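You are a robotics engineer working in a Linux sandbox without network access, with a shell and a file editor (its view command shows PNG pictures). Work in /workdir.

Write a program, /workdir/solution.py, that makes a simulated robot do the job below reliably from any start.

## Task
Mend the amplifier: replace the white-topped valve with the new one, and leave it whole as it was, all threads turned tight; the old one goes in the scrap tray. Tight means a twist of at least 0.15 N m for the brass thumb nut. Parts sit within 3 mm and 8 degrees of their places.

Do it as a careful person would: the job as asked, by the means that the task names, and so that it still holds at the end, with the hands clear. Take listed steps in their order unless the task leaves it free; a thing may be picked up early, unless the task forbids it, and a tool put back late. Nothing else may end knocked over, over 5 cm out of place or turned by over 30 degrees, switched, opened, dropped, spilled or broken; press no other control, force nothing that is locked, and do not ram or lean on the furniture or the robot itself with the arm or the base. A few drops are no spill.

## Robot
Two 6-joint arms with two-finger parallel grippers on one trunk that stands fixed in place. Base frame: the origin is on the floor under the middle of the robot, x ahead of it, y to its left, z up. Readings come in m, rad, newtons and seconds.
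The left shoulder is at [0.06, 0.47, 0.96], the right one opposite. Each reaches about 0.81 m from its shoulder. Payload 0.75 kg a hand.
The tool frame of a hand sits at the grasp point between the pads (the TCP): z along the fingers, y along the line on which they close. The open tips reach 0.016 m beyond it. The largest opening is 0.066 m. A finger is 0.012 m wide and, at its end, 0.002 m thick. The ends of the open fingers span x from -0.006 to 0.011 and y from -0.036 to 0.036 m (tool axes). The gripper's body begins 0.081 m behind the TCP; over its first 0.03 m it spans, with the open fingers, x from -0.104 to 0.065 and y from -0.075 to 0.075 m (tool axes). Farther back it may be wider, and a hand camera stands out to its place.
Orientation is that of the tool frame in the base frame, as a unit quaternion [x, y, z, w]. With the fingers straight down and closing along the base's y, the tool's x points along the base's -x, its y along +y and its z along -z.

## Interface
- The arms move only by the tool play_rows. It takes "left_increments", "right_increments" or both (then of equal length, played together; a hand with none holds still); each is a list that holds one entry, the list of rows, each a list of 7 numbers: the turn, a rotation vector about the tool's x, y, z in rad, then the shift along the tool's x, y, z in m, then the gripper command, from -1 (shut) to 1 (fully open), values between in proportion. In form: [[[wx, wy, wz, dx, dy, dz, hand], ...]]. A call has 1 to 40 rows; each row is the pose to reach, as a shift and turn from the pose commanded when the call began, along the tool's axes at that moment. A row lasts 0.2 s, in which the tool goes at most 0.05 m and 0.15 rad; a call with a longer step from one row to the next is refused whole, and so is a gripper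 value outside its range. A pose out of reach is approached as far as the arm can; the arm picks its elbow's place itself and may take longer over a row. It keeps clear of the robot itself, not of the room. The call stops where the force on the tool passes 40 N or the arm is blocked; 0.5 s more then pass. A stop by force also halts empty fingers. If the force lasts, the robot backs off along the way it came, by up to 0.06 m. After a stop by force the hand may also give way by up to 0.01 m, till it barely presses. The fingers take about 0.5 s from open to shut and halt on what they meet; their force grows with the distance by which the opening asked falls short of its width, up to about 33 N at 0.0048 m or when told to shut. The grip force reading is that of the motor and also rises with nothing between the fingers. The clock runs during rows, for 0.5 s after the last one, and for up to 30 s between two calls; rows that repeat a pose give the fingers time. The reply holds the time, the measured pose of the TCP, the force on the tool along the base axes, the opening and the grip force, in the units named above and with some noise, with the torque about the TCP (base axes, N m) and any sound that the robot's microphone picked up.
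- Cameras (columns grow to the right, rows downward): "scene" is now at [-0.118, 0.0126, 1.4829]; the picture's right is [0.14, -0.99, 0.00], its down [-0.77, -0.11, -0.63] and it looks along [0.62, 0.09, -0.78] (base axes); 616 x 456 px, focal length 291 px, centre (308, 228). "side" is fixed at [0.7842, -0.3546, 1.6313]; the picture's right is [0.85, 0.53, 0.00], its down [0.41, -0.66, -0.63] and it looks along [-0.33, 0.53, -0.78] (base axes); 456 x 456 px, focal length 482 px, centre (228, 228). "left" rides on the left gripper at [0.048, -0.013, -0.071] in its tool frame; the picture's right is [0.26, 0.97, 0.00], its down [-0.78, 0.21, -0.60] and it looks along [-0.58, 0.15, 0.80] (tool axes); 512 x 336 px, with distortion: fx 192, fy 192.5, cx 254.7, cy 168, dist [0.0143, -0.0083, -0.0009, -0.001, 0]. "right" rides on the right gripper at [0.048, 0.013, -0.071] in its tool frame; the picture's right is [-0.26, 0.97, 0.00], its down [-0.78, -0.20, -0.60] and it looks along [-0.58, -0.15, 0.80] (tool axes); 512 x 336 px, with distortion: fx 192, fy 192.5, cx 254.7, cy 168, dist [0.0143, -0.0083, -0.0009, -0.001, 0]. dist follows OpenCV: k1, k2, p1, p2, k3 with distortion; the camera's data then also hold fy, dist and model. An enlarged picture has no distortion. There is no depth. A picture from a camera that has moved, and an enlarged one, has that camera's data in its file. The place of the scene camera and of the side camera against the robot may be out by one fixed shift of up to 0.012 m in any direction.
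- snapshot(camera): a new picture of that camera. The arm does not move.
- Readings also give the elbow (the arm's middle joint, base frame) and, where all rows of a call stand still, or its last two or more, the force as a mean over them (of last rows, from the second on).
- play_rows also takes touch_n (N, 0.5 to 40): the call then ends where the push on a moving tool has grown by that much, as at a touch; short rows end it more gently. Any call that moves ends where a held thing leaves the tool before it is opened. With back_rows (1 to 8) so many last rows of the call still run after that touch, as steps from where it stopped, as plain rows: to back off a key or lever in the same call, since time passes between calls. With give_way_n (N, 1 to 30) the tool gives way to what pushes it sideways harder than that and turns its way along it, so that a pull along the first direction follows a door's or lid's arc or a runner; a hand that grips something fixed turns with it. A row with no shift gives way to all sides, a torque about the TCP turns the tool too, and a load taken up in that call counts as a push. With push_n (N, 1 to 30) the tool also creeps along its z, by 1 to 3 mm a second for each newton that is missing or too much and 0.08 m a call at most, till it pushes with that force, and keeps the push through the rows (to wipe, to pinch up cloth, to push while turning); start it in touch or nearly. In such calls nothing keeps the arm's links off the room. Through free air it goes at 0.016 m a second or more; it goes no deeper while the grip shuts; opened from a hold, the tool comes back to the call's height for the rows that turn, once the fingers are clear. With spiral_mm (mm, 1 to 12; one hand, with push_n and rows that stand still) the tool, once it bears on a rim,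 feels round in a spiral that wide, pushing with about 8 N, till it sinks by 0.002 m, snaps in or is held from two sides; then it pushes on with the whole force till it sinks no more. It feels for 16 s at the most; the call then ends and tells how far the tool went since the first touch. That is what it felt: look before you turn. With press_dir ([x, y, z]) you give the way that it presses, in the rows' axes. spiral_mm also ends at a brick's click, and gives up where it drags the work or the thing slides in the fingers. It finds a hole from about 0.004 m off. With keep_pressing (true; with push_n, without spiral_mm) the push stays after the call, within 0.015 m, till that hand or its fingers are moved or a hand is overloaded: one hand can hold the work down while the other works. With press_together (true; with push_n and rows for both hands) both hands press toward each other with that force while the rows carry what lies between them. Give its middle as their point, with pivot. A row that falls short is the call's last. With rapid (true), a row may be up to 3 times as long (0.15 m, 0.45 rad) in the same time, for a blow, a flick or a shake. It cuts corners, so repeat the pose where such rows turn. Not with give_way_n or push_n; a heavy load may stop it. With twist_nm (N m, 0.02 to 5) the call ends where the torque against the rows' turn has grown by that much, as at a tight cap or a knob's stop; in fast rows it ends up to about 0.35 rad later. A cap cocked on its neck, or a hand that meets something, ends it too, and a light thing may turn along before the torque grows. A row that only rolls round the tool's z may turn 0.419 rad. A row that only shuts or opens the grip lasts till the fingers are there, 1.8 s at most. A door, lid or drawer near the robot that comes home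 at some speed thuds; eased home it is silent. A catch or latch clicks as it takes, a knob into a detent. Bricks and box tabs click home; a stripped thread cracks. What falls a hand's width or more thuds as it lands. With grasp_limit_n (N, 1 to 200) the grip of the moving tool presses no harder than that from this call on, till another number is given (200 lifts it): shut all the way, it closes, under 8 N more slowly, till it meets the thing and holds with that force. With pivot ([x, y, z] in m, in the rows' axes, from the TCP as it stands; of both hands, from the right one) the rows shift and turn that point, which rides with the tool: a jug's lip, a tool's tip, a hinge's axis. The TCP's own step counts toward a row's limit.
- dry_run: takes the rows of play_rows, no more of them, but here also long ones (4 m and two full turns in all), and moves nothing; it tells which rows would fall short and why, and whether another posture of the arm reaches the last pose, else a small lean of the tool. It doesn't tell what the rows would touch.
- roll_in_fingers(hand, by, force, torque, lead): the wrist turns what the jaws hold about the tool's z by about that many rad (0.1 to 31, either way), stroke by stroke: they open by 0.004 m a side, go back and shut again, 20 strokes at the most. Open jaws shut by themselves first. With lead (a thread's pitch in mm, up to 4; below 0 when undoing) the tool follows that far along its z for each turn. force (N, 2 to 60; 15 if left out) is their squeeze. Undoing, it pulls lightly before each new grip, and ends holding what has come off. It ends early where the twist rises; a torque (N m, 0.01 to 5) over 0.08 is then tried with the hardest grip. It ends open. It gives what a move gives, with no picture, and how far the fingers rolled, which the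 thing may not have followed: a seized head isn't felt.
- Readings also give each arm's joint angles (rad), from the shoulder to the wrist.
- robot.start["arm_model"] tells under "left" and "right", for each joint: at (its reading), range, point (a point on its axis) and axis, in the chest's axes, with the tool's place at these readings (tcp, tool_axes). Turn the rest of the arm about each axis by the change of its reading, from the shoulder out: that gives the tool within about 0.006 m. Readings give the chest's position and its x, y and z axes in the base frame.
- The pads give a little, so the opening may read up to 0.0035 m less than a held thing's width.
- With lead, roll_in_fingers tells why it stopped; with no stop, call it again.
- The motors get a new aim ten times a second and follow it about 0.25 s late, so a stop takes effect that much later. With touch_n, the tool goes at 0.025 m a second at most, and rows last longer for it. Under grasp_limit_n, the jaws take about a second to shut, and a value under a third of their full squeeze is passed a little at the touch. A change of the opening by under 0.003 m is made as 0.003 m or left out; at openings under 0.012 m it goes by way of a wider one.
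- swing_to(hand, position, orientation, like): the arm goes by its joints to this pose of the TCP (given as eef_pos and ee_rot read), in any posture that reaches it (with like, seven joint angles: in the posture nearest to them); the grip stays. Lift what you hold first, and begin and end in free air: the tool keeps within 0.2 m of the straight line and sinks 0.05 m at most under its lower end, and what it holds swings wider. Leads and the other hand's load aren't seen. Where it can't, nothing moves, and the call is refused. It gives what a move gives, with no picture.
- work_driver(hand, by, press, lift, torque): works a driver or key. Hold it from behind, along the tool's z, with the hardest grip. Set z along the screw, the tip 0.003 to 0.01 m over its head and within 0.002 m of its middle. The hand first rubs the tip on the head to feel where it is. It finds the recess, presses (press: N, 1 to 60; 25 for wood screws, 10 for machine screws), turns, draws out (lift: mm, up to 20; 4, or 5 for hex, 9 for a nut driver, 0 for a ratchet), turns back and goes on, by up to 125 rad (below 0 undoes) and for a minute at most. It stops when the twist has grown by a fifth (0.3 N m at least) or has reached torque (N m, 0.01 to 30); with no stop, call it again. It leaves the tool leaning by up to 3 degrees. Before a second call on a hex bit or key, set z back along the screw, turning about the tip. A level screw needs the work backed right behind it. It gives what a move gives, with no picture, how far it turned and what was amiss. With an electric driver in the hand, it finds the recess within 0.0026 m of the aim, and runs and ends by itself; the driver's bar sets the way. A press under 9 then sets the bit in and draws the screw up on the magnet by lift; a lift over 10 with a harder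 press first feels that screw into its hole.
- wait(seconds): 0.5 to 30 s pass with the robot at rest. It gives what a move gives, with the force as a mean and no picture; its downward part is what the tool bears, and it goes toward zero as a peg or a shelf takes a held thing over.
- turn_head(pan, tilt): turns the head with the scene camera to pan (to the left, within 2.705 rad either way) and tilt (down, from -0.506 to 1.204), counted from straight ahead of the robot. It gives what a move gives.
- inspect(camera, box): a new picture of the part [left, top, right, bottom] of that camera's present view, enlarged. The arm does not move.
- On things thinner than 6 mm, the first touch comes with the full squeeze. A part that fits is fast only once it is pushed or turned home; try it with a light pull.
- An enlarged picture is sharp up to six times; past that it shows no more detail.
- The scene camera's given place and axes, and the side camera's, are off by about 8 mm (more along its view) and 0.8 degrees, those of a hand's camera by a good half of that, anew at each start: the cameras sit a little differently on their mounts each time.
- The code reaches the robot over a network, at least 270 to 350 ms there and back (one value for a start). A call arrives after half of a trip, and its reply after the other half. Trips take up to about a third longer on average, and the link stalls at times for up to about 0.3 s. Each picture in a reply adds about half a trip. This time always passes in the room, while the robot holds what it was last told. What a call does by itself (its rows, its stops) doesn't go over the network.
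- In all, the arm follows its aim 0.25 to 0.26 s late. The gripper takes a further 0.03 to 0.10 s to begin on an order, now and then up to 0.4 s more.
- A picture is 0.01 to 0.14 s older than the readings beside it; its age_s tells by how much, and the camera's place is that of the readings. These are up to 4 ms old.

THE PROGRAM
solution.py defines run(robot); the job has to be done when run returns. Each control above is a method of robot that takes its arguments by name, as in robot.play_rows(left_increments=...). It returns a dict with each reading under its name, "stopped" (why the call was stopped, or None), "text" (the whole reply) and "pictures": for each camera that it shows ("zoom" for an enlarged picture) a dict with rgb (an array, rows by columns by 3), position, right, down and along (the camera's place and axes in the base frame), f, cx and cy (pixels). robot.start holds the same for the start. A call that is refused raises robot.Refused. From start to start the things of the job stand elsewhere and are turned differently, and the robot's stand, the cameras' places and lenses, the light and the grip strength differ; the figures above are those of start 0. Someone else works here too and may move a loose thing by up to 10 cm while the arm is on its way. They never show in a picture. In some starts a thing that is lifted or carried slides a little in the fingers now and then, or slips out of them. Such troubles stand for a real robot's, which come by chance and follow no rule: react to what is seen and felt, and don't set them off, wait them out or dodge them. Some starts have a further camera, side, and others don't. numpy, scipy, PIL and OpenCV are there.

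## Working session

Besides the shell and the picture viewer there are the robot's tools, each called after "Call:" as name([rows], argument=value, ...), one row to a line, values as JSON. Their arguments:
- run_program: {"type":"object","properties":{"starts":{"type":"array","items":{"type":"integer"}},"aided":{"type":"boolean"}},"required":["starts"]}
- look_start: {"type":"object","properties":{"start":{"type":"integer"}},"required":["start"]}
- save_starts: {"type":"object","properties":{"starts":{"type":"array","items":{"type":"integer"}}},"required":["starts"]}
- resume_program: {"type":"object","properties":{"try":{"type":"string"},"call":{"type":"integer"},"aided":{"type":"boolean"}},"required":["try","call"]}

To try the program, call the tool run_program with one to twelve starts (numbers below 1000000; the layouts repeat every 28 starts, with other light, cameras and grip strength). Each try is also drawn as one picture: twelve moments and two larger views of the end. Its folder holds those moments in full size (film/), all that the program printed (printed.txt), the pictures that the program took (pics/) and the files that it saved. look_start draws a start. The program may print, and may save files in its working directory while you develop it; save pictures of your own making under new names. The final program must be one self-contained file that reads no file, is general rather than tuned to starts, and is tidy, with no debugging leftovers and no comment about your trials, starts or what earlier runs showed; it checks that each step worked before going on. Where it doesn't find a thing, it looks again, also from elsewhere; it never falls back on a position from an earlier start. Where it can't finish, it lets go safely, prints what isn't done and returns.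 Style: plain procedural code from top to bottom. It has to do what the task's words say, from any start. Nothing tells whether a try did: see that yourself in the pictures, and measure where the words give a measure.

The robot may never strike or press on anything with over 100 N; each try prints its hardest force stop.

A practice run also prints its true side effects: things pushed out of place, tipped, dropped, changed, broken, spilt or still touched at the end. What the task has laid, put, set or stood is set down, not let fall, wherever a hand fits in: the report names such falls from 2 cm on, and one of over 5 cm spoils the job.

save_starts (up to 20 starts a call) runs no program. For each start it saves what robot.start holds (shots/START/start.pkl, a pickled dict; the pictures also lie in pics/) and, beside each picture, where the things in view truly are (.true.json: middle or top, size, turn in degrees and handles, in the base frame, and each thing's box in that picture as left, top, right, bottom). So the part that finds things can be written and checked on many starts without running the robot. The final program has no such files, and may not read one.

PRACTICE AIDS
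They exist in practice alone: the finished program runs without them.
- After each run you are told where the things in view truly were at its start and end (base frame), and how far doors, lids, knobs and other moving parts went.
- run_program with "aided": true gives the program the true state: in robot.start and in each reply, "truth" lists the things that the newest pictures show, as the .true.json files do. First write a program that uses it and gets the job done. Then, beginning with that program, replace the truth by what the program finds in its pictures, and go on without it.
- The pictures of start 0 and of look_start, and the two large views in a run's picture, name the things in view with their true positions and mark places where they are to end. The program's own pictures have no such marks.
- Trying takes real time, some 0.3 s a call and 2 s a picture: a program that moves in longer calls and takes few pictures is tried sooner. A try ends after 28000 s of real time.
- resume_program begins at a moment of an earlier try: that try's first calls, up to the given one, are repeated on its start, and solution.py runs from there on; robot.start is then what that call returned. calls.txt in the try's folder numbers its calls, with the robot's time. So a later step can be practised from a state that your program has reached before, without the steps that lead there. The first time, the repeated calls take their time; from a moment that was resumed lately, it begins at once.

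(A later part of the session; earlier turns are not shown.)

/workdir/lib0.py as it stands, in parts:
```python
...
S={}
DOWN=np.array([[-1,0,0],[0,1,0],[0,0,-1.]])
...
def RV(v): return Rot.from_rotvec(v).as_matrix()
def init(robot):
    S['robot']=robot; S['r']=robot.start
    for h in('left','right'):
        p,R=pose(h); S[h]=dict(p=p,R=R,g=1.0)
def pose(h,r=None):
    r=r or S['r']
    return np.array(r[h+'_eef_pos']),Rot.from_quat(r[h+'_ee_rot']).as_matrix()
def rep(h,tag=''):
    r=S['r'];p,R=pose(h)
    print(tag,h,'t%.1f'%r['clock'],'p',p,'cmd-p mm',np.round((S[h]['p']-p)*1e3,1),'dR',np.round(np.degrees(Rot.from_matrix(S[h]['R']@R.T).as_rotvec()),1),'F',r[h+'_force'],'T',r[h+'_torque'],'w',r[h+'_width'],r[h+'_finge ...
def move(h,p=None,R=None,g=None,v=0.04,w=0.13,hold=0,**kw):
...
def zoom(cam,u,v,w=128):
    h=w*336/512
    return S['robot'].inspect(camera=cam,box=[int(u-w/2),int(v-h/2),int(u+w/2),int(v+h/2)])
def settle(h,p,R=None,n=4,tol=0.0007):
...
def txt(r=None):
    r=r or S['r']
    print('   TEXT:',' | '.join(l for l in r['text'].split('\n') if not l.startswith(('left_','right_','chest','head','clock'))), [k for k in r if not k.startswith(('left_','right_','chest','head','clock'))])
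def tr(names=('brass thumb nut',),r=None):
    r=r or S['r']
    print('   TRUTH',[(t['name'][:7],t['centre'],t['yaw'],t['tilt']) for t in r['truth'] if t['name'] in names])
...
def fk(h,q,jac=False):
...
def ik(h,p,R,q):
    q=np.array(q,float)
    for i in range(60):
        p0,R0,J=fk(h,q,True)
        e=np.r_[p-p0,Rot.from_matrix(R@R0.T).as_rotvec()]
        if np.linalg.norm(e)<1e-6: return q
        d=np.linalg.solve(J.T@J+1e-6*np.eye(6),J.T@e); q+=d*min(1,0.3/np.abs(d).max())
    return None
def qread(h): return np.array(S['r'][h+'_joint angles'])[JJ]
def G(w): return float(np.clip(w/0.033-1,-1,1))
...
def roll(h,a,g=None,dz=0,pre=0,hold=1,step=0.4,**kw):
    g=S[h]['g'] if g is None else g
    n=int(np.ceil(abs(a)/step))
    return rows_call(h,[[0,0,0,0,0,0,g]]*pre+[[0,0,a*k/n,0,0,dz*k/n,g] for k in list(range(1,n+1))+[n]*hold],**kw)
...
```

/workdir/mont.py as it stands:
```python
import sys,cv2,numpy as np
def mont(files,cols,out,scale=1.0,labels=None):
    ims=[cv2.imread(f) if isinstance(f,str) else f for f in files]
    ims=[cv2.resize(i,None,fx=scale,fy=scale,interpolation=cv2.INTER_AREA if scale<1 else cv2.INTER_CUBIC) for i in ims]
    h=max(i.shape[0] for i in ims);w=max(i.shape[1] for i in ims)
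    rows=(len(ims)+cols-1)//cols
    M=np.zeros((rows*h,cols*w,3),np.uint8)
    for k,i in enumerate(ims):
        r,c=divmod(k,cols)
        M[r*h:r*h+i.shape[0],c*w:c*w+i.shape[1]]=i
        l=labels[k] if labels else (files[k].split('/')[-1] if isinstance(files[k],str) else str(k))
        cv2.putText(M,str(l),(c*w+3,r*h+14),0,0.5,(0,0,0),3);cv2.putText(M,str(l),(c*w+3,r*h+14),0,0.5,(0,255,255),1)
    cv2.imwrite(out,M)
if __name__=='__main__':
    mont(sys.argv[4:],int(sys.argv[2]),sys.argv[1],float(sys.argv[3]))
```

View /workdir/v/a.png

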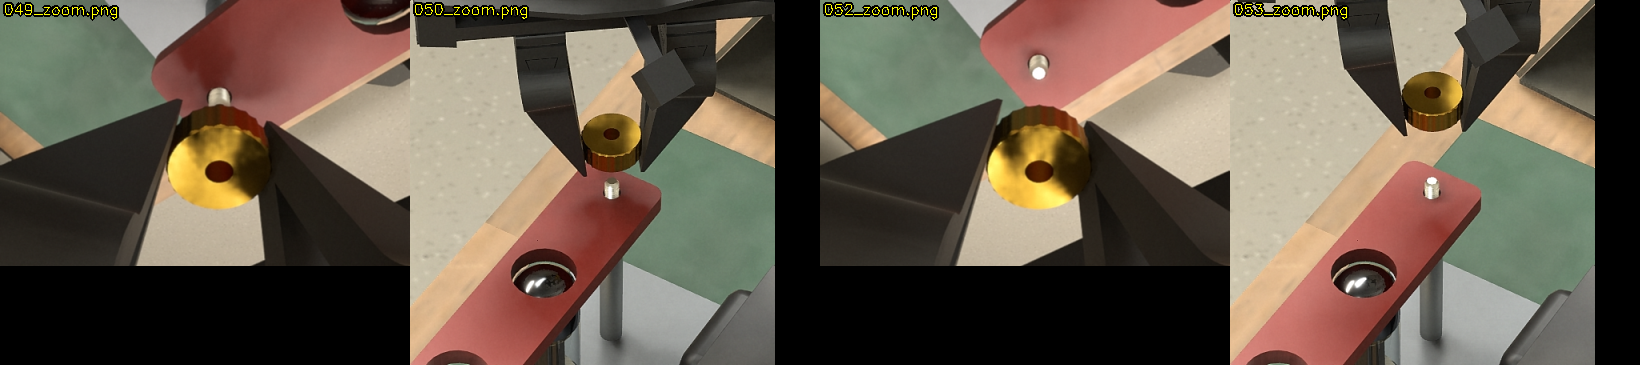

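```bash
cd /workdir; grep -h -o '{"name": "amplifier leaflet[^}]*}' shots/*/pics/*.true.json | sort | uniq | head -3; cat >> lib0.py <<'E'
def sync(h,p=None,R=None):
    p0,R0=pose(h); p=p0 if p is None else np.array(p,float); R=R0 if R is None else R
    S['r']=S['robot'].swing_to(hand=h,position=[float(x) for x in p],orientation=[float(x) for x in Rot.from_matrix(R).as_quat()],like=S['r'][h+'_joint angles'])
    S[h]['p']=p;S[h]['R']=R; rep(h,'swing'); txt()
E
cat > exp.py <<'E'
def run(robot):
    if 'left_eef_pos' not in robot.start:
        robot.start.update(robot.wait(seconds=0.5))
    print(robot.start.keys())
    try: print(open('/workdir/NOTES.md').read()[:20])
    except Exception as e: print(e)
    init(robot); h='left'; S[h]['g']=-1
    sync(h,[0.42,0.26,1.0],DOWN)
    move(h,[0.40,0.335,1.0]); move(h,[0.40,0.335,0.84],hold=1); rep(h); tr()
    move(h,[0.40,0.335,0.79],v=0.005,touch_n=4); rep(h,'touch'); txt(); tr()
    S[h]['p']=pose(h)[0]; S[h]['R']=pose(h)[1]
    move(h,hold=2); rep(h,'hold')
    move(h,g=G(0.04),hold=2); rep(h,'open'); tr()
    move(h,S[h]['p']+[0,0,0.05],hold=2); rep(h,'up'); 
    sync(h,[0.40,0.335,1.0],DOWN)
    nut=np.array([0.43,0.055,0.939])
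    move('left',nut+[0,0,0.04],DOWN,g=0.3,hold=2,v=0.02); rep('left')
    settle('left',nut+[0,0,0.03],DOWN,n=2)
    zoom('left',255,150,200)
    move(h,S[h]['p']+[0,0,-0.012],v=0.003,hold=1); rep(h)
    for i in range(8):
        if pose(h)[0][2]<0.952: break
        move(h,S[h]['p']+[0,0,-0.003],v=0.003,hold=1); rep(h)
    zoom('left',255,150,200)
    hi,lo=S['r']["left joints allow a turn about the tool's z of"]
    roll(h,hi-0.1); rep(h)
    for k in range(10):
        roll(h,-5.6,g=-1,pre=2,grasp_limit_n=25); rep(h,'turned'); tr()
        if k>=6:
            z0=pose(h)[0][2]; p0=S[h]['p'].copy()
            move(h,p0+[0,0,0.03],v=0.005,hold=1); rep(h,'pull')
            if pose(h)[0][2]-z0>0.006: print('off'); break
            move(h,p0,v=0.01,hold=1)
        roll(h,5.6,g=G(0.038),pre=2,dz=-0.001)
    rep(h)
E
cat lib0.py exp.py > solution.py
```

```text
{"name": "amplifier leaflet", "centre": [0.485, 0.58, 0.913], "size": [0.42, 0.193, 0.265], "yaw": -90.0, "tilt": 0, "foot_top_z": [0.78, 1.045], "box": [-10, 37, 288, 293]}
{"name": "amplifier leaflet", "centre": [0.485, 0.58, 0.913], "size": [0.42, 0.193, 0.265], "yaw": -90.0, "tilt": 0, "foot_top_z": [0.78, 1.045], "box": [0, 173, 200, 427]}
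{"name": "amplifier leaflet", "centre": [0.485, 0.58, 0.913], "size": [0.42, 0.193, 0.265], "yaw": -90.0, "tilt": 0, "foot_top_z": [0.78, 1.045], "box": [0, 199, 235, 359]}
```

Call:
resume_program(try="009_start0", call=36, aided=true)

```text
start 0: the program ran to its end; ended at 197 s after 29 calls; force stops 0; side effects: none; picture: runs/010_start0/film.png
truly, at the start (base frame, m): retainer bar middle [0.43, 0.14, 0.928], turned -90.0 degrees; valve middle [0.43, 0.172, 0.882], turned -90.0 degrees; valve middle [0.563, -0.112, 0.806], turned -53.0 degrees; brass thumb nut middle [0.43, 0.225, 0.939], turned -90.0 degrees; brass thumb nut middle [0.43, 0.055, 0.939], turned -90.0 degrees; white-topped valve middle [0.43, 0.108, 0.882], turned -90.0 degrees; scrap top [0.4, -0.07, 0.796], turned -90.0 degrees; scrap tray middle [0.4, -0.07, 0.807], turned -90.0 degrees; amplifier chassis middle [0.464, 0.14, 0.865], turned -90.0 degrees; service work board middle [0.46, 0.13, 0.793], turned -90.0 degrees
truly, at the end (base frame, m): retainer bar middle [0.43, 0.14, 0.928], turned -90.0 degrees; valve middle [0.43, 0.172, 0.882], turned -90.0 degrees; valve middle [0.563, -0.111, 0.806], turned -53.0 degrees; brass thumb nut middle [0.4, 0.334, 0.799], turned -158.0 degrees; brass thumb nut middle [0.43, 0.055, 0.943], turned 51.0 degrees; white-topped valve middle [0.43, 0.108, 0.882], turned -90.0 degrees; scrap top [0.4, -0.07, 0.796], turned -90.0 degrees; amplifier chassis middle [0.464, 0.14, 0.865], turned -90.0 degrees; service work board middle [0.46, 0.13, 0.793], turned -90.0 degrees; scrap tray middle [0.4, -0.07, 0.807], turned -90.0 degrees; cavity cover middle [0.753, 0.19, 0.932], turned -90.0 degrees; yellow guitar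 plug middle [0.659, -0.125, 0.787], turned 62.0 degrees; job sheet middle [0.45, -0.365, 0.781], its own corners [[0.365, -0.332, 0.78], [0.391, -0.434, 0.781], [0.534, -0.398, 0.78], [0.509, -0.296, 0.78]], 100% lying open; lithium cell middle [0.65, -0.23, 0.819], turned -10.0 degrees; lithium cell middle [0.65, -0.29, 0.819], turned 30.0 degrees
p [0.4295 0.0542 0.9568] cmd-p mm [ 0.5  0.1 28.6] dR [-2.3 -2.2 -0. ] F [21.8, -24.0, 5.8] T [0.18, 0.23, -0.01] w 0.0433 0.0 None []
 left t128.9 p [0.4299 0.0545 0.9474] cmd-p mm [ 0.1 -0.2 26. ] dR [-2.2 -1.8 -0. ] F [20.9, -23.0, 5.3] T [0.19, 0.26, 0.01] w 0.0433 0.1 None []
 left t132.6 p [0.4292 0.0541 0.9473] cmd-p mm [ 0.8  0.2 26.1] dR [-2.  -1.8 -0.2] F [20.1, -22.7, 5.4] T [0.31, 0.1, 0.04] w 0.0433 0.2 None []
turned left t137.5 p [0.4282 0.0542 0.9501] cmd-p mm [ 1.8  0.1 23.3] dR [-1.9 -1.7  0.4] F [-2.1, 2.6, -2.2] T [0.12, 0.32, -0.05] w 0.0224 19.8 None []
   TRUTH [('brass t', [0.4, 0.334, 0.799], -158.0, 0), ('brass t', [0.43, 0.055, 0.94], -140.0, 0)]
turned left t147.0 p [0.4285 0.0542 0.9546] cmd-p mm [ 1.5  0.1 19.8] dR [-1.6 -1.8  0.5] F [5.1, -5.4, 0.3] T [0.17, 0.44, -0.08] w 0.0223 21.8 None []
   TRUTH [('brass t', [0.4, 0.334, 0.799], -158.0, 0), ('brass t', [0.43, 0.055, 0.941], 176.0, 0)]
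turned left t156.2 p [0.4284 0.054  0.958 ] cmd-p mm [ 1.6  0.3 17.4] dR [-1.2 -1.3  0.7] F [-11.1, 12.2, -5.2] T [-0.28, -0.09, -0.05] w 0.0223 22.4 None []
   TRUTH [('brass t', [0.4, 0.334, 0.799], -158.0, 0), ('brass t', [0.43, 0.055, 0.942], 130.0, 0)]
turned left t165.5 p [0.4284 0.0544 0.9632] cmd-p mm [ 1.5 -0.  13.2] dR [-1.2 -1.1  0.5] F [3.5, -4.0, 2.2] T [0.2, 0.26, -0.04] w 0.0223 22.9 None []
   TRUTH [('brass t', [0.4, 0.334, 0.799], -158.0, 0), ('brass t', [0.43, 0.055, 0.942], 85.0, 0)]
turned left t174.6 p [0.4284 0.0538 0.9634] cmd-p mm [ 1.5  0.6 14. ] dR [-0.9 -1.   0.5] F [3.4, -4.3, 3.3] T [0.26, 0.15, -0.01] w 0.0223 22.2 None []
   TRUTH [('brass t', [0.4, 0.334, 0.799], -158.0, 0), ('brass t', [0.43, 0.055, 0.943], 40.0, 0)]
turned left t184.8 p [0.4282 0.0539 0.9686] cmd-p mm [1.7 0.5 9.8] dR [-1.  -0.8  0.5] F [-8.3, 8.6, -2.9] T [-0.01, -0.12, -0.03] w 0.0 25.9 None []
   TRUTH [('brass t', [0.4, 0.334, 0.799], -158.0, 0), ('brass t', [0.43, 0.055, 0.943], 40.0, 0)]
turned left t195.0 p [0.4285 0.0552 0.9686] cmd-p mm [ 1.4 -0.8 10.8] dR [-1.1 -1.   0.4] F [-8.9, 9.8, -2.5] T [0.16, 0.1, -0.03] w 0.0 11.8 None []
   TRUTH [('brass t', [0.4, 0.334, 0.799], -158.0, 0), ('brass t', [0.43, 0.055, 0.943], 51.0, 0)]
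pull left t197.3 p [0.4288 0.0553 1.0014] cmd-p mm [ 1.1 -0.9  8. ] dR [-0.7 -0.7  0.4] F [-17.7, 19.4, -7.3] T [-0.23, -0.18, -0.03] w 0.0 12.7 None []
off
 left t197.3 p [0.4288 0.0553 1.0014] cmd-p mm [ 1.1 -0.9  8. ] dR [-0.7 -0.7  0.4] F [-17.7, 19.4, -7.3] T [-0.23, -0.18, -0.03] w 0.0 12.7 None []
```

```bash
cd /workdir; d=$(ls -d runs/* | tail -1); head -n 24 $d/printed.txt | cut -c1-190; head -c 600 $d/calls.txt;  python3 mont.py v/a.png 4 0.8 $(ls $d/pics/*.png | tail -n 2)
```

```text
dict_keys(['stopped', 'text', 'clock', 'left_eef_pos', 'left_ee_rot', 'left_force', 'left_torque', 'left_width', 'left_finger_force', 'left_joint angles', 'left_elbow', 'right_eef_pos', 'rig
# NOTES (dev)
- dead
swing left t106.8 p [0.4211 0.2586 0.9831] cmd-p mm [-1.1  1.4 16.9] dR [-1.1 -2.1 -0.2] F [14.8, -8.9, 1.6] T [0.08, 0.26, 0.02] w 0.0223 22.3 None []
   TEXT:  ['stopped', 'text', 'truth', 'pictures']
 left t110.2 p [0.3995 0.3341 0.8391] cmd-p mm [0.5 0.9 0.9] dR [-0.1 -0.1  0. ] F [2.6, -1.4, 5.9] T [0.03, 0.29, 0.08] w 0.0223 21.6 None []
   TRUTH [('brass t', [0.399, 0.335, 0.831], -157.0, 2), ('brass t', [0.43, 0.055, 0.939], -90.0, 0)]
touch left t112.8 p [0.4    0.3337 0.8084] cmd-p mm [  0.    1.3 -18.4] dR [0.  0.1 0.1] F [0.9, -0.1, 4.8] T [-0.2, -0.12, 0.01] w 0.0223 22.4 stopped in row 9 (left hand): the force on the
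   TEXT: left joints allow a turn about the tool's z of: [3.316, -2.618] | stopped in row 9 (left hand): the force on the tool changed by as much as was asked; the commanded pose now lies on
   TRUTH [('brass t', [0.4, 0.334, 0.801], -158.0, 2), ('brass t', [0.43, 0.055, 0.939], -90.0, 0)]
hold left t114.3 p [0.3999 0.3337 0.8085] cmd-p mm [ 0.1  0.  -0.1] dR [0. 0. 0.] F [1.2, 0.5, 2.8] T [-0.07, 0.08, 0.04] w 0.0223 22.5 None []
open left t116.0 p [0.4005 0.3361 0.8086] cmd-p mm [-0.5 -2.4 -0.2] dR [-0.3 -0.1  0.2] F [2.7, 2.9, 3.8] T [-0.09, 0.15, -0.02] w 0.0394 0.0 None []
   TRUTH [('brass t', [0.4, 0.334, 0.799], -158.0, 0), ('brass t', [0.43, 0.055, 0.939], -90.0, 0)]
up left t117.7 p [0.3949 0.3354 0.8475] cmd-p mm [ 5.1 -1.7 10.9] dR [-0.8 -1.4 -0. ] F [-1.2, 1.6, -8.1] T [-0.04, -0.28, -0.05] w 0.0403 0.0 None []
swing left t119.2 p [0.3979 0.3351 0.9823] cmd-p mm [ 2.1 -0.1 17.7] dR [-1.  -2.3  0.1] F [-1.2, -0.1, -7.1] T [-0.08, -0.22, 0.04] w 0.0403 0.1 None []
   TEXT:  ['stopped', 'text', 'truth', 'pictures']
 left t123.6 p [0.4303 0.0568 0.9707] cmd-p mm [-0.3 -1.8  8.3] dR [-0.7 -0.7  0.1] F [-18.4, 22.8, -8.1] T [-0.16, -0.28, 0.0] w 0.0433 0.1 None []
  settle left t124.9 p [0.4297 0.0539 0.9609] cmd-p mm [-0.  -0.7 16.4] dR [-1.4 -1.4  0.2] F [13.1, -15.3, 6.4] T [0.22, 0.18, -0.01] w 0.0433 0.0 None []
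  settle left t126.2 p [0.4295 0.0542 0.9568] cmd-p mm [ 0.5  0.1 28.6] dR [-2.3 -2.2 -0. ] F [21.8, -24.0, 5.8] T [0.18, 0.23, -0.01] w 0.0433 0.0 None []
 left t128.9 p [0.4299 0.0545 0.9474] cmd-p mm [ 0.1 -0.2 26. ] dR [-2.2 -1.8 -0. ] F [20.9, -23.0, 5.3] T [0.19, 0.26, 0.01] w 0.0433 0.1 None []
 left t132.6 p [0.4292 0.0541 0.9473] cmd-p mm [ 0.8  0.2 26.1] dR [-2.  -1.8 -0.2] F [20.1, -22.7, 5.4] T [0.31, 0.1, 0.04] w 0.0433 0.2 None []
turned left t137.5 p [0.4282 0.0542 0.9501] cmd-p mm [ 1.8  0.1 23.3] dR [-1.9 -1.7  0.4] F [-2.1, 2.6, -2.2] T [0.12, 0.32, -0.05] w 0.0224 19.8 None []
   TRUTH [('brass t', [0.4, 0.334, 0.799], -158.0, 0), ('brass t', [0.43, 0.055, 0.94], -140.0, 0)]
turned left t147.0 p [0.4285 0.0542 0.9546] cmd-p mm [ 1.5  0.1 19.8] dR [-1.6 -1.8  0.5] F [5.1, -5.4, 0.3] T [0.17, 0.44, -0.08] w 0.0223 21.8 None []
1 2.1 s play_rows
2 4.5 s play_rows
3 5.8 s play_rows
4 7.0 s play_rows
5 8.3 s play_rows
6 9.6 s play_rows
7 12.6 s play_rows
8 17.7 s play_rows
9 19.8 s play_rows
10 21.3 s play_rows
11 26.6 s play_rows
12 31.3 s play_rows
13 33.4 s play_rows
14 34.9 s play_rows
15 40.2 s play_rows
16 45.0 s play_rows
17 47.1 s play_rows
18 48.6 s play_rows
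19 53.7 s play_rows
20 58.7 s play_rows
21 60.8 s play_rows
22 62.2 s play_rows
23 67.6 s play_rows
24 72.4 s play_rows
25 74.5 s play_rows
26 76.0 s play_rows
27 81.4 s play_rows
28 86.3 s play_rows
29 88.4 s play_rows
30 90.0 s play_rows
31 94.9 s play_
```

View /workdir/v/a.png

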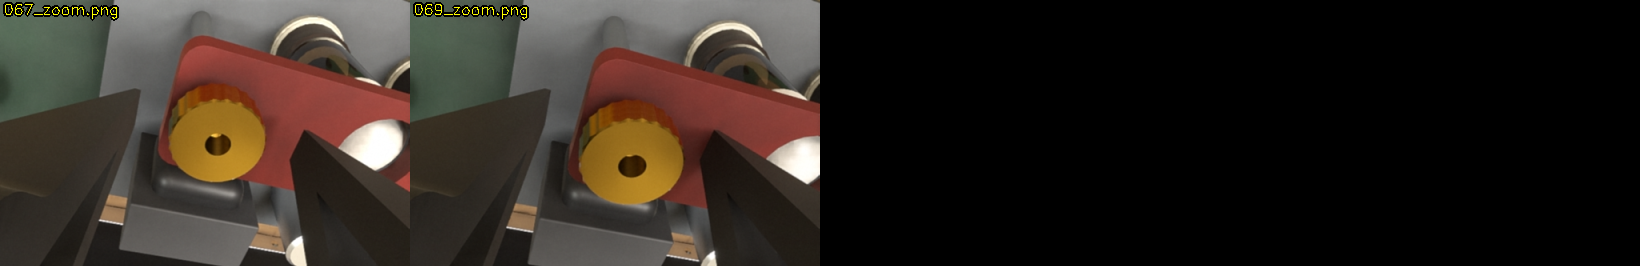

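```bash
cd /workdir; grep -h 'commanded pose now' runs/010_start0/printed.txt | cut -c1-700; cat > exp.py <<'E'
def run(robot):
    init(robot); rng=np.random.default_rng(1); log=[]
    move('right',[0.25,-0.30,1.10])
    for h,P,R in (('left',[0.36,0.22,1.02],DOWN),('left',[0.40,0.08,1.0],DOWN),('left',[0.43,0.03,1.0],RV([-0.27,-0.21,0])@DOWN),('right',[0.45,-0.2,0.95],DOWN),('right',[0.45,-0.15,1.05],RV([0.6,-0.8,0])@DOWN)):
        if h=='right' and P[2]<1: move('left',[0.3,0.25,1.12],DOWN)
        move(h,P,R)
        S['r']=robot.swing_to(hand=h,position=P,orientation=list(Rot.from_matrix(R).as_quat()),like=S['r'][h+'_joint angles'])
        q0=ik(h,np.array(P),R,qread(h)); d=np.zeros(6)
        for k in range(22):
            d=0.6*d+rng.normal(size=6)*np.array([.012,.02,.02,.015,.015,.02])
            move(h,*fk(h,q0+d),v=0.01,hold=3 if k%2 else 0)
            r={k:v for k,v in S['r'].items() if k not in('pictures','truth','text')}
            log.append((h,q0+d,r))
    pickle.dump((robot.start['arm_model'],log),open('log.pkl','wb'))
E
cat lib0.py exp.py > solution.py
```

```text
touch left t112.8 p [0.4    0.3337 0.8084] cmd-p mm [  0.    1.3 -18.4] dR [0.  0.1 0.1] F [0.9, -0.1, 4.8] T [-0.2, -0.12, 0.01] w 0.0223 22.4 stopped in row 9 (left hand): the force on the tool changed by as much as was asked; the commanded pose now lies on the row's line, as far along as the tool got []
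   TEXT: left joints allow a turn about the tool's z of: [3.316, -2.618] | stopped in row 9 (left hand): the force on the tool changed by as much as was asked; the commanded pose now lies on the row's line, as far along as the tool got ['stopped', 'text', "left joints allow a turn about the tool's z of", 'stopped in row 9 (left hand)', 'truth', 'pictures']
```

Call:
run_program(starts=[0,1,2,3])

```text
start 0: the program ran to its end; ended at 193 s after 122 calls; force stops 0; side effects: none; picture: runs/011_start0/film.png
truly, at the start (base frame, m): retainer bar middle [0.43, 0.14, 0.928], turned -90.0 degrees; valve middle [0.43, 0.172, 0.882], turned -90.0 degrees; valve middle [0.563, -0.112, 0.806], turned -53.0 degrees; brass thumb nut middle [0.43, 0.225, 0.939], turned -90.0 degrees; brass thumb nut middle [0.43, 0.055, 0.939], turned -90.0 degrees; white-topped valve middle [0.43, 0.108, 0.882], turned -90.0 degrees; scrap top [0.4, -0.07, 0.796], turned -90.0 degrees; scrap tray middle [0.4, -0.07, 0.807], turned -90.0 degrees; amplifier chassis middle [0.464, 0.14, 0.865], turned -90.0 degrees; service work board middle [0.46, 0.13, 0.793], turned -90.0 degrees
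truly, at the end (base frame, m): retainer bar middle [0.43, 0.14, 0.928], turned -90.0 degrees; valve middle [0.43, 0.172, 0.882], turned -90.0 degrees; valve middle [0.563, -0.112, 0.806], turned -53.0 degrees; brass thumb nut middle [0.43, 0.225, 0.939], turned -90.0 degrees; brass thumb nut middle [0.43, 0.055, 0.939], turned -90.0 degrees; white-topped valve middle [0.43, 0.108, 0.882], turned -90.0 degrees; scrap top [0.4, -0.07, 0.796], turned -90.0 degrees; scrap tray middle [0.4, -0.07, 0.807], turned -90.0 degrees; lithium cell middle [0.65, -0.23, 0.819], turned -10.0 degrees; lithium cell middle [0.65, -0.29, 0.819], turned 30.0 degrees; yellow guitar plug middle [0.659, -0.125, 0.787], turned 62.0 degrees; job sheet middle [0.45, -0.365, 0.781], its own corners [[0.365, -0.332, 0.78], [0.391, -0.434, 0.781], [0.534, -0.398, 0.78], [0.509, -0.296, 0.78]], 100% lying open; amplifier chassis middle [0.464, 0.14, 0.865], turned -90.0 degrees; service work board middle [0.46, 0.13, 0.793], turned -90.0 degrees; mixing cup middle [0.62, -0.4, 0.808], turned -90.0 degrees; test button middle [0.77, -0.332, 0.827], slid to -0.0 (shut 0.0, open 0.002)
truly, parts that move: test button slides from 0 (shut) to 2 (open) mm: -0 at the start, -0 to -0 on the way, -0 at the end

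start 1: the program ran to its end; ended at 178 s after 122 calls; force stops 0; side effects: none; picture: runs/011_start1/film.png
truly, at the start (base frame, m): retainer bar middle [0.38, 0.09, 0.928], turned -90.0 degrees; valve middle [0.38, 0.122, 0.882], turned -90.0 degrees; valve middle [0.461, -0.185, 0.806], turned 123.0 degrees; brass thumb nut middle [0.38, 0.175, 0.939], turned -90.0 degrees; brass thumb nut middle [0.38, 0.005, 0.939], turned -90.0 degrees; white-topped valve middle [0.38, 0.058, 0.882], turned -90.0 degrees; scrap top [0.362, -0.126, 0.796], turned -117.0 degrees; scrap tray middle [0.362, -0.126, 0.807], turned -117.0 degrees; amplifier chassis middle [0.414, 0.09, 0.865], turned -90.0 degrees; service work board middle [0.41, 0.08, 0.793], turned -90.0 degrees; cavity cover middle [0.703, 0.14, 0.932], turned -90.0 degrees
truly, at the end (base frame, m): retainer bar middle [0.38, 0.09, 0.928], turned -90.0 degrees; valve middle [0.38, 0.122, 0.882], turned -90.0 degrees; valve middle [0.461, -0.185, 0.806], turned 123.0 degrees; brass thumb nut middle [0.38, 0.175, 0.939], turned -90.0 degrees; brass thumb nut middle [0.38, 0.005, 0.939], turned -90.0 degrees; white-topped valve middle [0.38, 0.058, 0.882], turned -90.0 degrees; scrap top [0.362, -0.126, 0.796], turned -117.0 degrees; scrap tray middle [0.362, -0.126, 0.807], turned -117.0 degrees; lithium cell middle [0.6, -0.28, 0.819], turned -10.0 degrees; yellow guitar plug middle [0.609, -0.175, 0.787], turned 62.0 degrees; lithium cell middle [0.6, -0.34, 0.819], turned 30.0 degrees; amplifier chassis middle [0.414, 0.09, 0.865], turned -90.0 degrees; service work board middle [0.41, 0.08, 0.793], turned -90.0 degrees; job sheet middle [0.4, -0.415, 0.781], its own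 corners [[0.316, -0.382, 0.78], [0.341, -0.484, 0.781], [0.484, -0.448, 0.78], [0.459, -0.346, 0.78]], 100% lying open; mixing cup middle [0.57, -0.45, 0.808], turned -90.0 degrees; guitar tone knob middle [0.722, 0.105, 0.888], turned to 300.0 degrees (shut 0.0, open 300.0)
truly, parts that move: case carrying handle turns from 0 (shut) to 90 (open) degrees: 0 at the start, 0 to 0 on the way, 0 at the end; guitar tone knob turns from 0 (shut) to 300 (open) degrees: 300 at the start, 300 to 300 on the way, 300 at the end

start 2: the program ran to its end; ended at 189 s after 122 calls; force stops 0; side effects: none; picture: runs/011_start2/film.png
truly, at the start (base frame, m): retainer bar middle [0.48, 0.14, 0.928], turned -90.0 degrees; valve middle [0.48, 0.172, 0.882], turned -90.0 degrees; valve middle [0.664, -0.116, 0.795], turned 33.0 degrees; brass thumb nut middle [0.48, 0.225, 0.939], turned -90.0 degrees; brass thumb nut middle [0.48, 0.055, 0.939], turned -90.0 degrees; white-topped valve middle [0.48, 0.108, 0.882], turned -90.0 degrees; scrap top [0.45, -0.07, 0.796], turned -90.0 degrees; scrap tray middle [0.45, -0.07, 0.807], turned -90.0 degrees; amplifier chassis middle [0.514, 0.14, 0.865], turned -90.0 degrees; service work board middle [0.51, 0.13, 0.793], turned -90.0 degrees
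truly, at the end (base frame, m): retainer bar middle [0.48, 0.14, 0.928], turned -90.0 degrees; valve middle [0.48, 0.172, 0.882], turned -90.0 degrees; valve middle [0.664, -0.116, 0.795], turned 33.0 degrees; brass thumb nut middle [0.48, 0.225, 0.939], turned -90.0 degrees; brass thumb nut middle [0.48, 0.055, 0.939], turned -90.0 degrees; white-topped valve middle [0.48, 0.108, 0.882], turned -90.0 degrees; scrap top [0.45, -0.07, 0.796], turned -90.0 degrees; scrap tray middle [0.45, -0.07, 0.807], turned -90.0 degrees; lithium cell middle [0.7, -0.23, 0.819], turned -10.0 degrees; job sheet middle [0.5, -0.365, 0.781], its own corners [[0.416, -0.332, 0.78], [0.441, -0.434, 0.781], [0.584, -0.398, 0.78], [0.559, -0.296, 0.78]], 100% lying open; lithium cell middle [0.7, -0.29, 0.819], turned 30.0 degrees; yellow guitar plug middle [0.709, -0.125, 0.787], turned 63.0 degrees; amplifier chassis middle [0.514, 0.14, 0.865], turned -90.0 degrees; service work board middle [0.51, 0.13, 0.793], turned -90.0 degrees; mixing cup middle [0.67, -0.4, 0.808], turned -90.0 degrees

start 3: the program ran to its end; ended at 184 s after 122 calls; force stops 0; side effects: none; picture: runs/011_start3/film.png
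truly, at the start (base frame, m): retainer bar middle [0.33, 0.09, 0.928], turned -90.0 degrees; valve middle [0.33, 0.122, 0.882], turned -90.0 degrees; valve middle [0.503, -0.137, 0.795], turned 13.0 degrees; brass thumb nut middle [0.33, 0.175, 0.939], turned -90.0 degrees; brass thumb nut middle [0.33, 0.005, 0.939], turned -90.0 degrees; white-topped valve middle [0.33, 0.058, 0.882], turned -90.0 degrees; scrap top [0.341, -0.164, 0.796], turned 88.0 degrees; scrap tray middle [0.341, -0.164, 0.807], turned 88.0 degrees; amplifier chassis middle [0.364, 0.09, 0.865], turned -90.0 degrees; service work board middle [0.36, 0.08, 0.793], turned -90.0 degrees; cavity cover middle [0.653, 0.14, 0.932], turned -90.0 degrees; yellow guitar plug middle [0.559, -0.175, 0.787], turned 64.0 degrees; lithium cell middle [0.55, -0.28, 0.819], turned -10.0 degrees
truly, at the end (base frame, m): retainer bar middle [0.33, 0.09, 0.928], turned -90.0 degrees; valve middle [0.33, 0.122, 0.882], turned -90.0 degrees; valve middle [0.503, -0.137, 0.795], turned 13.0 degrees; brass thumb nut middle [0.33, 0.175, 0.939], turned -90.0 degrees; brass thumb nut middle [0.33, 0.005, 0.939], turned -90.0 degrees; white-topped valve middle [0.33, 0.058, 0.882], turned -90.0 degrees; scrap top [0.341, -0.164, 0.796], turned 88.0 degrees; scrap tray middle [0.341, -0.164, 0.807], turned 88.0 degrees; lithium cell middle [0.55, -0.28, 0.819], turned -10.0 degrees; yellow guitar plug middle [0.559, -0.175, 0.787], turned 64.0 degrees; lithium cell middle [0.55, -0.34, 0.819], turned 30.0 degrees; amplifier chassis middle [0.364, 0.09, 0.865], turned -90.0 degrees; service work board middle [0.36, 0.08, 0.793], turned -90.0 degrees; guitar tone knob middle [0.672, 0.105, 0.888], turned to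 300.0 degrees (shut 0.0, open 300.0); cavity cover middle [0.653, 0.14, 0.932], turned -90.0 degrees; test button middle [0.67, -0.381, 0.827], slid to -0.0 (shut 0.0, open 0.002)
truly, parts that move: case carrying handle turns from 0 (shut) to 90 (open) degrees: 0 at the start, 0 to 0 on the way, 0 at the end; guitar tone knob turns from 0 (shut) to 300 (open) degrees: 300 at the start, 300 to 300 on the way, 300 at the end; test button slides from 0 (shut) to 2 (open) mm: -0 at the start, -0 to -0 on the way, -0 at the end
```

```bash
cd /workdir; ls runs/011_start0
```

```text
calls.txt
film
film.png
log.pkl
pics
printed.txt
solution.py
```

```bash
cd /workdir; cat > ana.py <<'E'
from lib0 import *
import matplotlib; matplotlib.use('Agg')
import matplotlib.pyplot as plt
class RB: pass
fig,ax=plt.subplots(5,6,figsize=(18,13))
for s in range(4):
    am,log=pickle.load(open(f'runs/011_start{s}/log.pkl','rb'))
    rb=RB(); rb.start={'arm_model':am}; S['robot']=rb
    for g in range(5):
        D=[];T=[];M=[];qp=None
        for h,qc,r in log[g*22:g*22+22]:
            S['r']=r; q=ik(h,*pose(h),qread(h)); p,R,J=fk(h,q,True)
            F=np.array(r[h+'_force']);Tq=np.array(r[h+'_torque'])
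            w=p-0.1998*R[:,2]
            tau=J.T@np.r_[F,Tq-np.cross(p-w,F)]
            D.append(qc-q);T.append(tau);M.append(np.zeros(6) if qp is None else q-qp);qp=q
        D=np.array(D)*1e3;T=np.array(T);M=np.array(M)*1e3
        for j in range(6):
            ax[g,j].scatter(D[:,j],T[:,j],c=['r' if m>3 else 'b' if m<-3 else 'gray' for m in M[:,j]],marker='osx^'[s],s=18); ax[g,j].grid(True)
plt.tight_layout();plt.savefig('v/a.png',dpi=80)
E
python3 ana.py
```

```text
Traceback (most recent call last):
  File "/workdir/ana.py", line 2, in <module>
    import matplotlib; matplotlib.use('Agg')
    ^^^^^^^^^^^^^^^^^
ModuleNotFoundError: No module named 'matplotlib'
```

View /workdir/v/a.png

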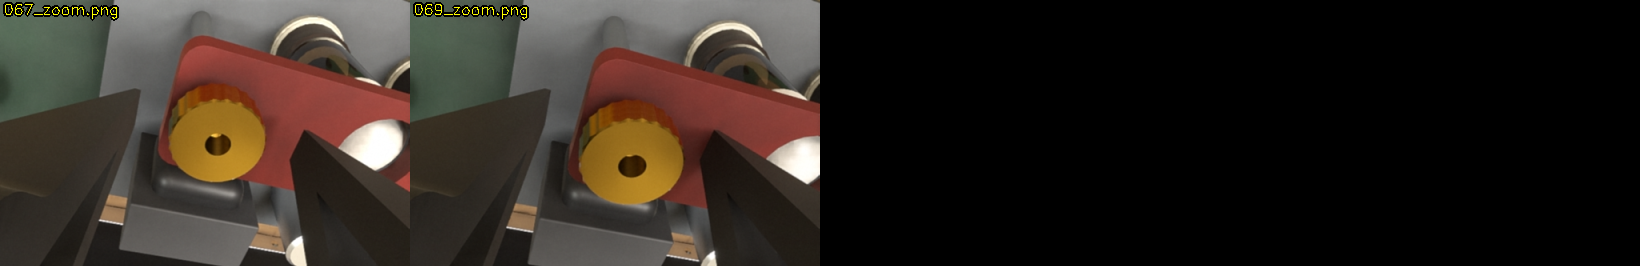

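```bash
cd /workdir; cat > plot.py <<'E'
import cv2,numpy as np
def scat(series,w=260,h=200,title=''):
    im=np.full((h,w,3),255,np.uint8)
    X=np.concatenate([s[0] for s in series]);Y=np.concatenate([s[1] for s in series])
    x0,x1,y0,y1=X.min(),X.max()+1e-9,Y.min(),Y.max()+1e-9
    f=lambda x,y:(int(10+(x-x0)/(x1-x0)*(w-20)),int(h-20-(y-y0)/(y1-y0)*(h-40)))
    cv2.line(im,f(0,y0),f(0,y1),(200,200,200));cv2.line(im,f(x0,0),f(x1,0),(200,200,200))
    for x,y,c in series:
        for i in range(len(x)): cv2.circle(im,f(x[i],y[i]),2,c[i] if isinstance(c,list) else c,-1)
    cv2.putText(im,f'{title} x {x0:.3g}..{x1:.3g}',(2,12),0,0.4,(0,0,0));cv2.putText(im,f'y {y0:.3g}..{y1:.3g}',(2,h-5),0,0.4,(0,0,0))
    cv2.rectangle(im,(0,0),(w-1,h-1),(0,0,0))
    return im
E
cat > ana.py <<'E'
from lib0 import *
from plot import *
class RB: pass
ser={}
for s in range(4):
    am,log=pickle.load(open(f'runs/011_start{s}/log.pkl','rb'))
    rb=RB(); rb.start={'arm_model':am}; S['robot']=rb
    for g in range(5):
        D=[];T=[];M=[];qp=None
        for h,qc,r in log[g*22:g*22+22]:
            S['r']=r; q=ik(h,*pose(h),qread(h)); p,R,J=fk(h,q,True)
            F=np.array(r[h+'_force']);Tq=np.array(r[h+'_torque'])
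            w=p-0.1998*R[:,2]
            tau=J.T@np.r_[F,Tq-np.cross(p-w,F)]
            D.append(qc-q);T.append(tau);M.append(np.zeros(6) if qp is None else q-qp);qp=q
        D=np.array(D)*1e3;T=np.array(T);M=np.array(M)*1e3
        for j in range(6):
            ser.setdefault((g,j),[]).append((D[:,j],T[:,j],[(0,0,255) if m>3 else (255,0,0) if m<-3 else (130,130,130) for m in M[:,j]]))
cv2.imwrite('v/a.png',np.vstack([np.hstack([scat(ser[g,j],title=f'g{g} j{j}') for j in range(6)]) for g in range(5)]))
E
python3 ana.py
```

```text
(no output)
```

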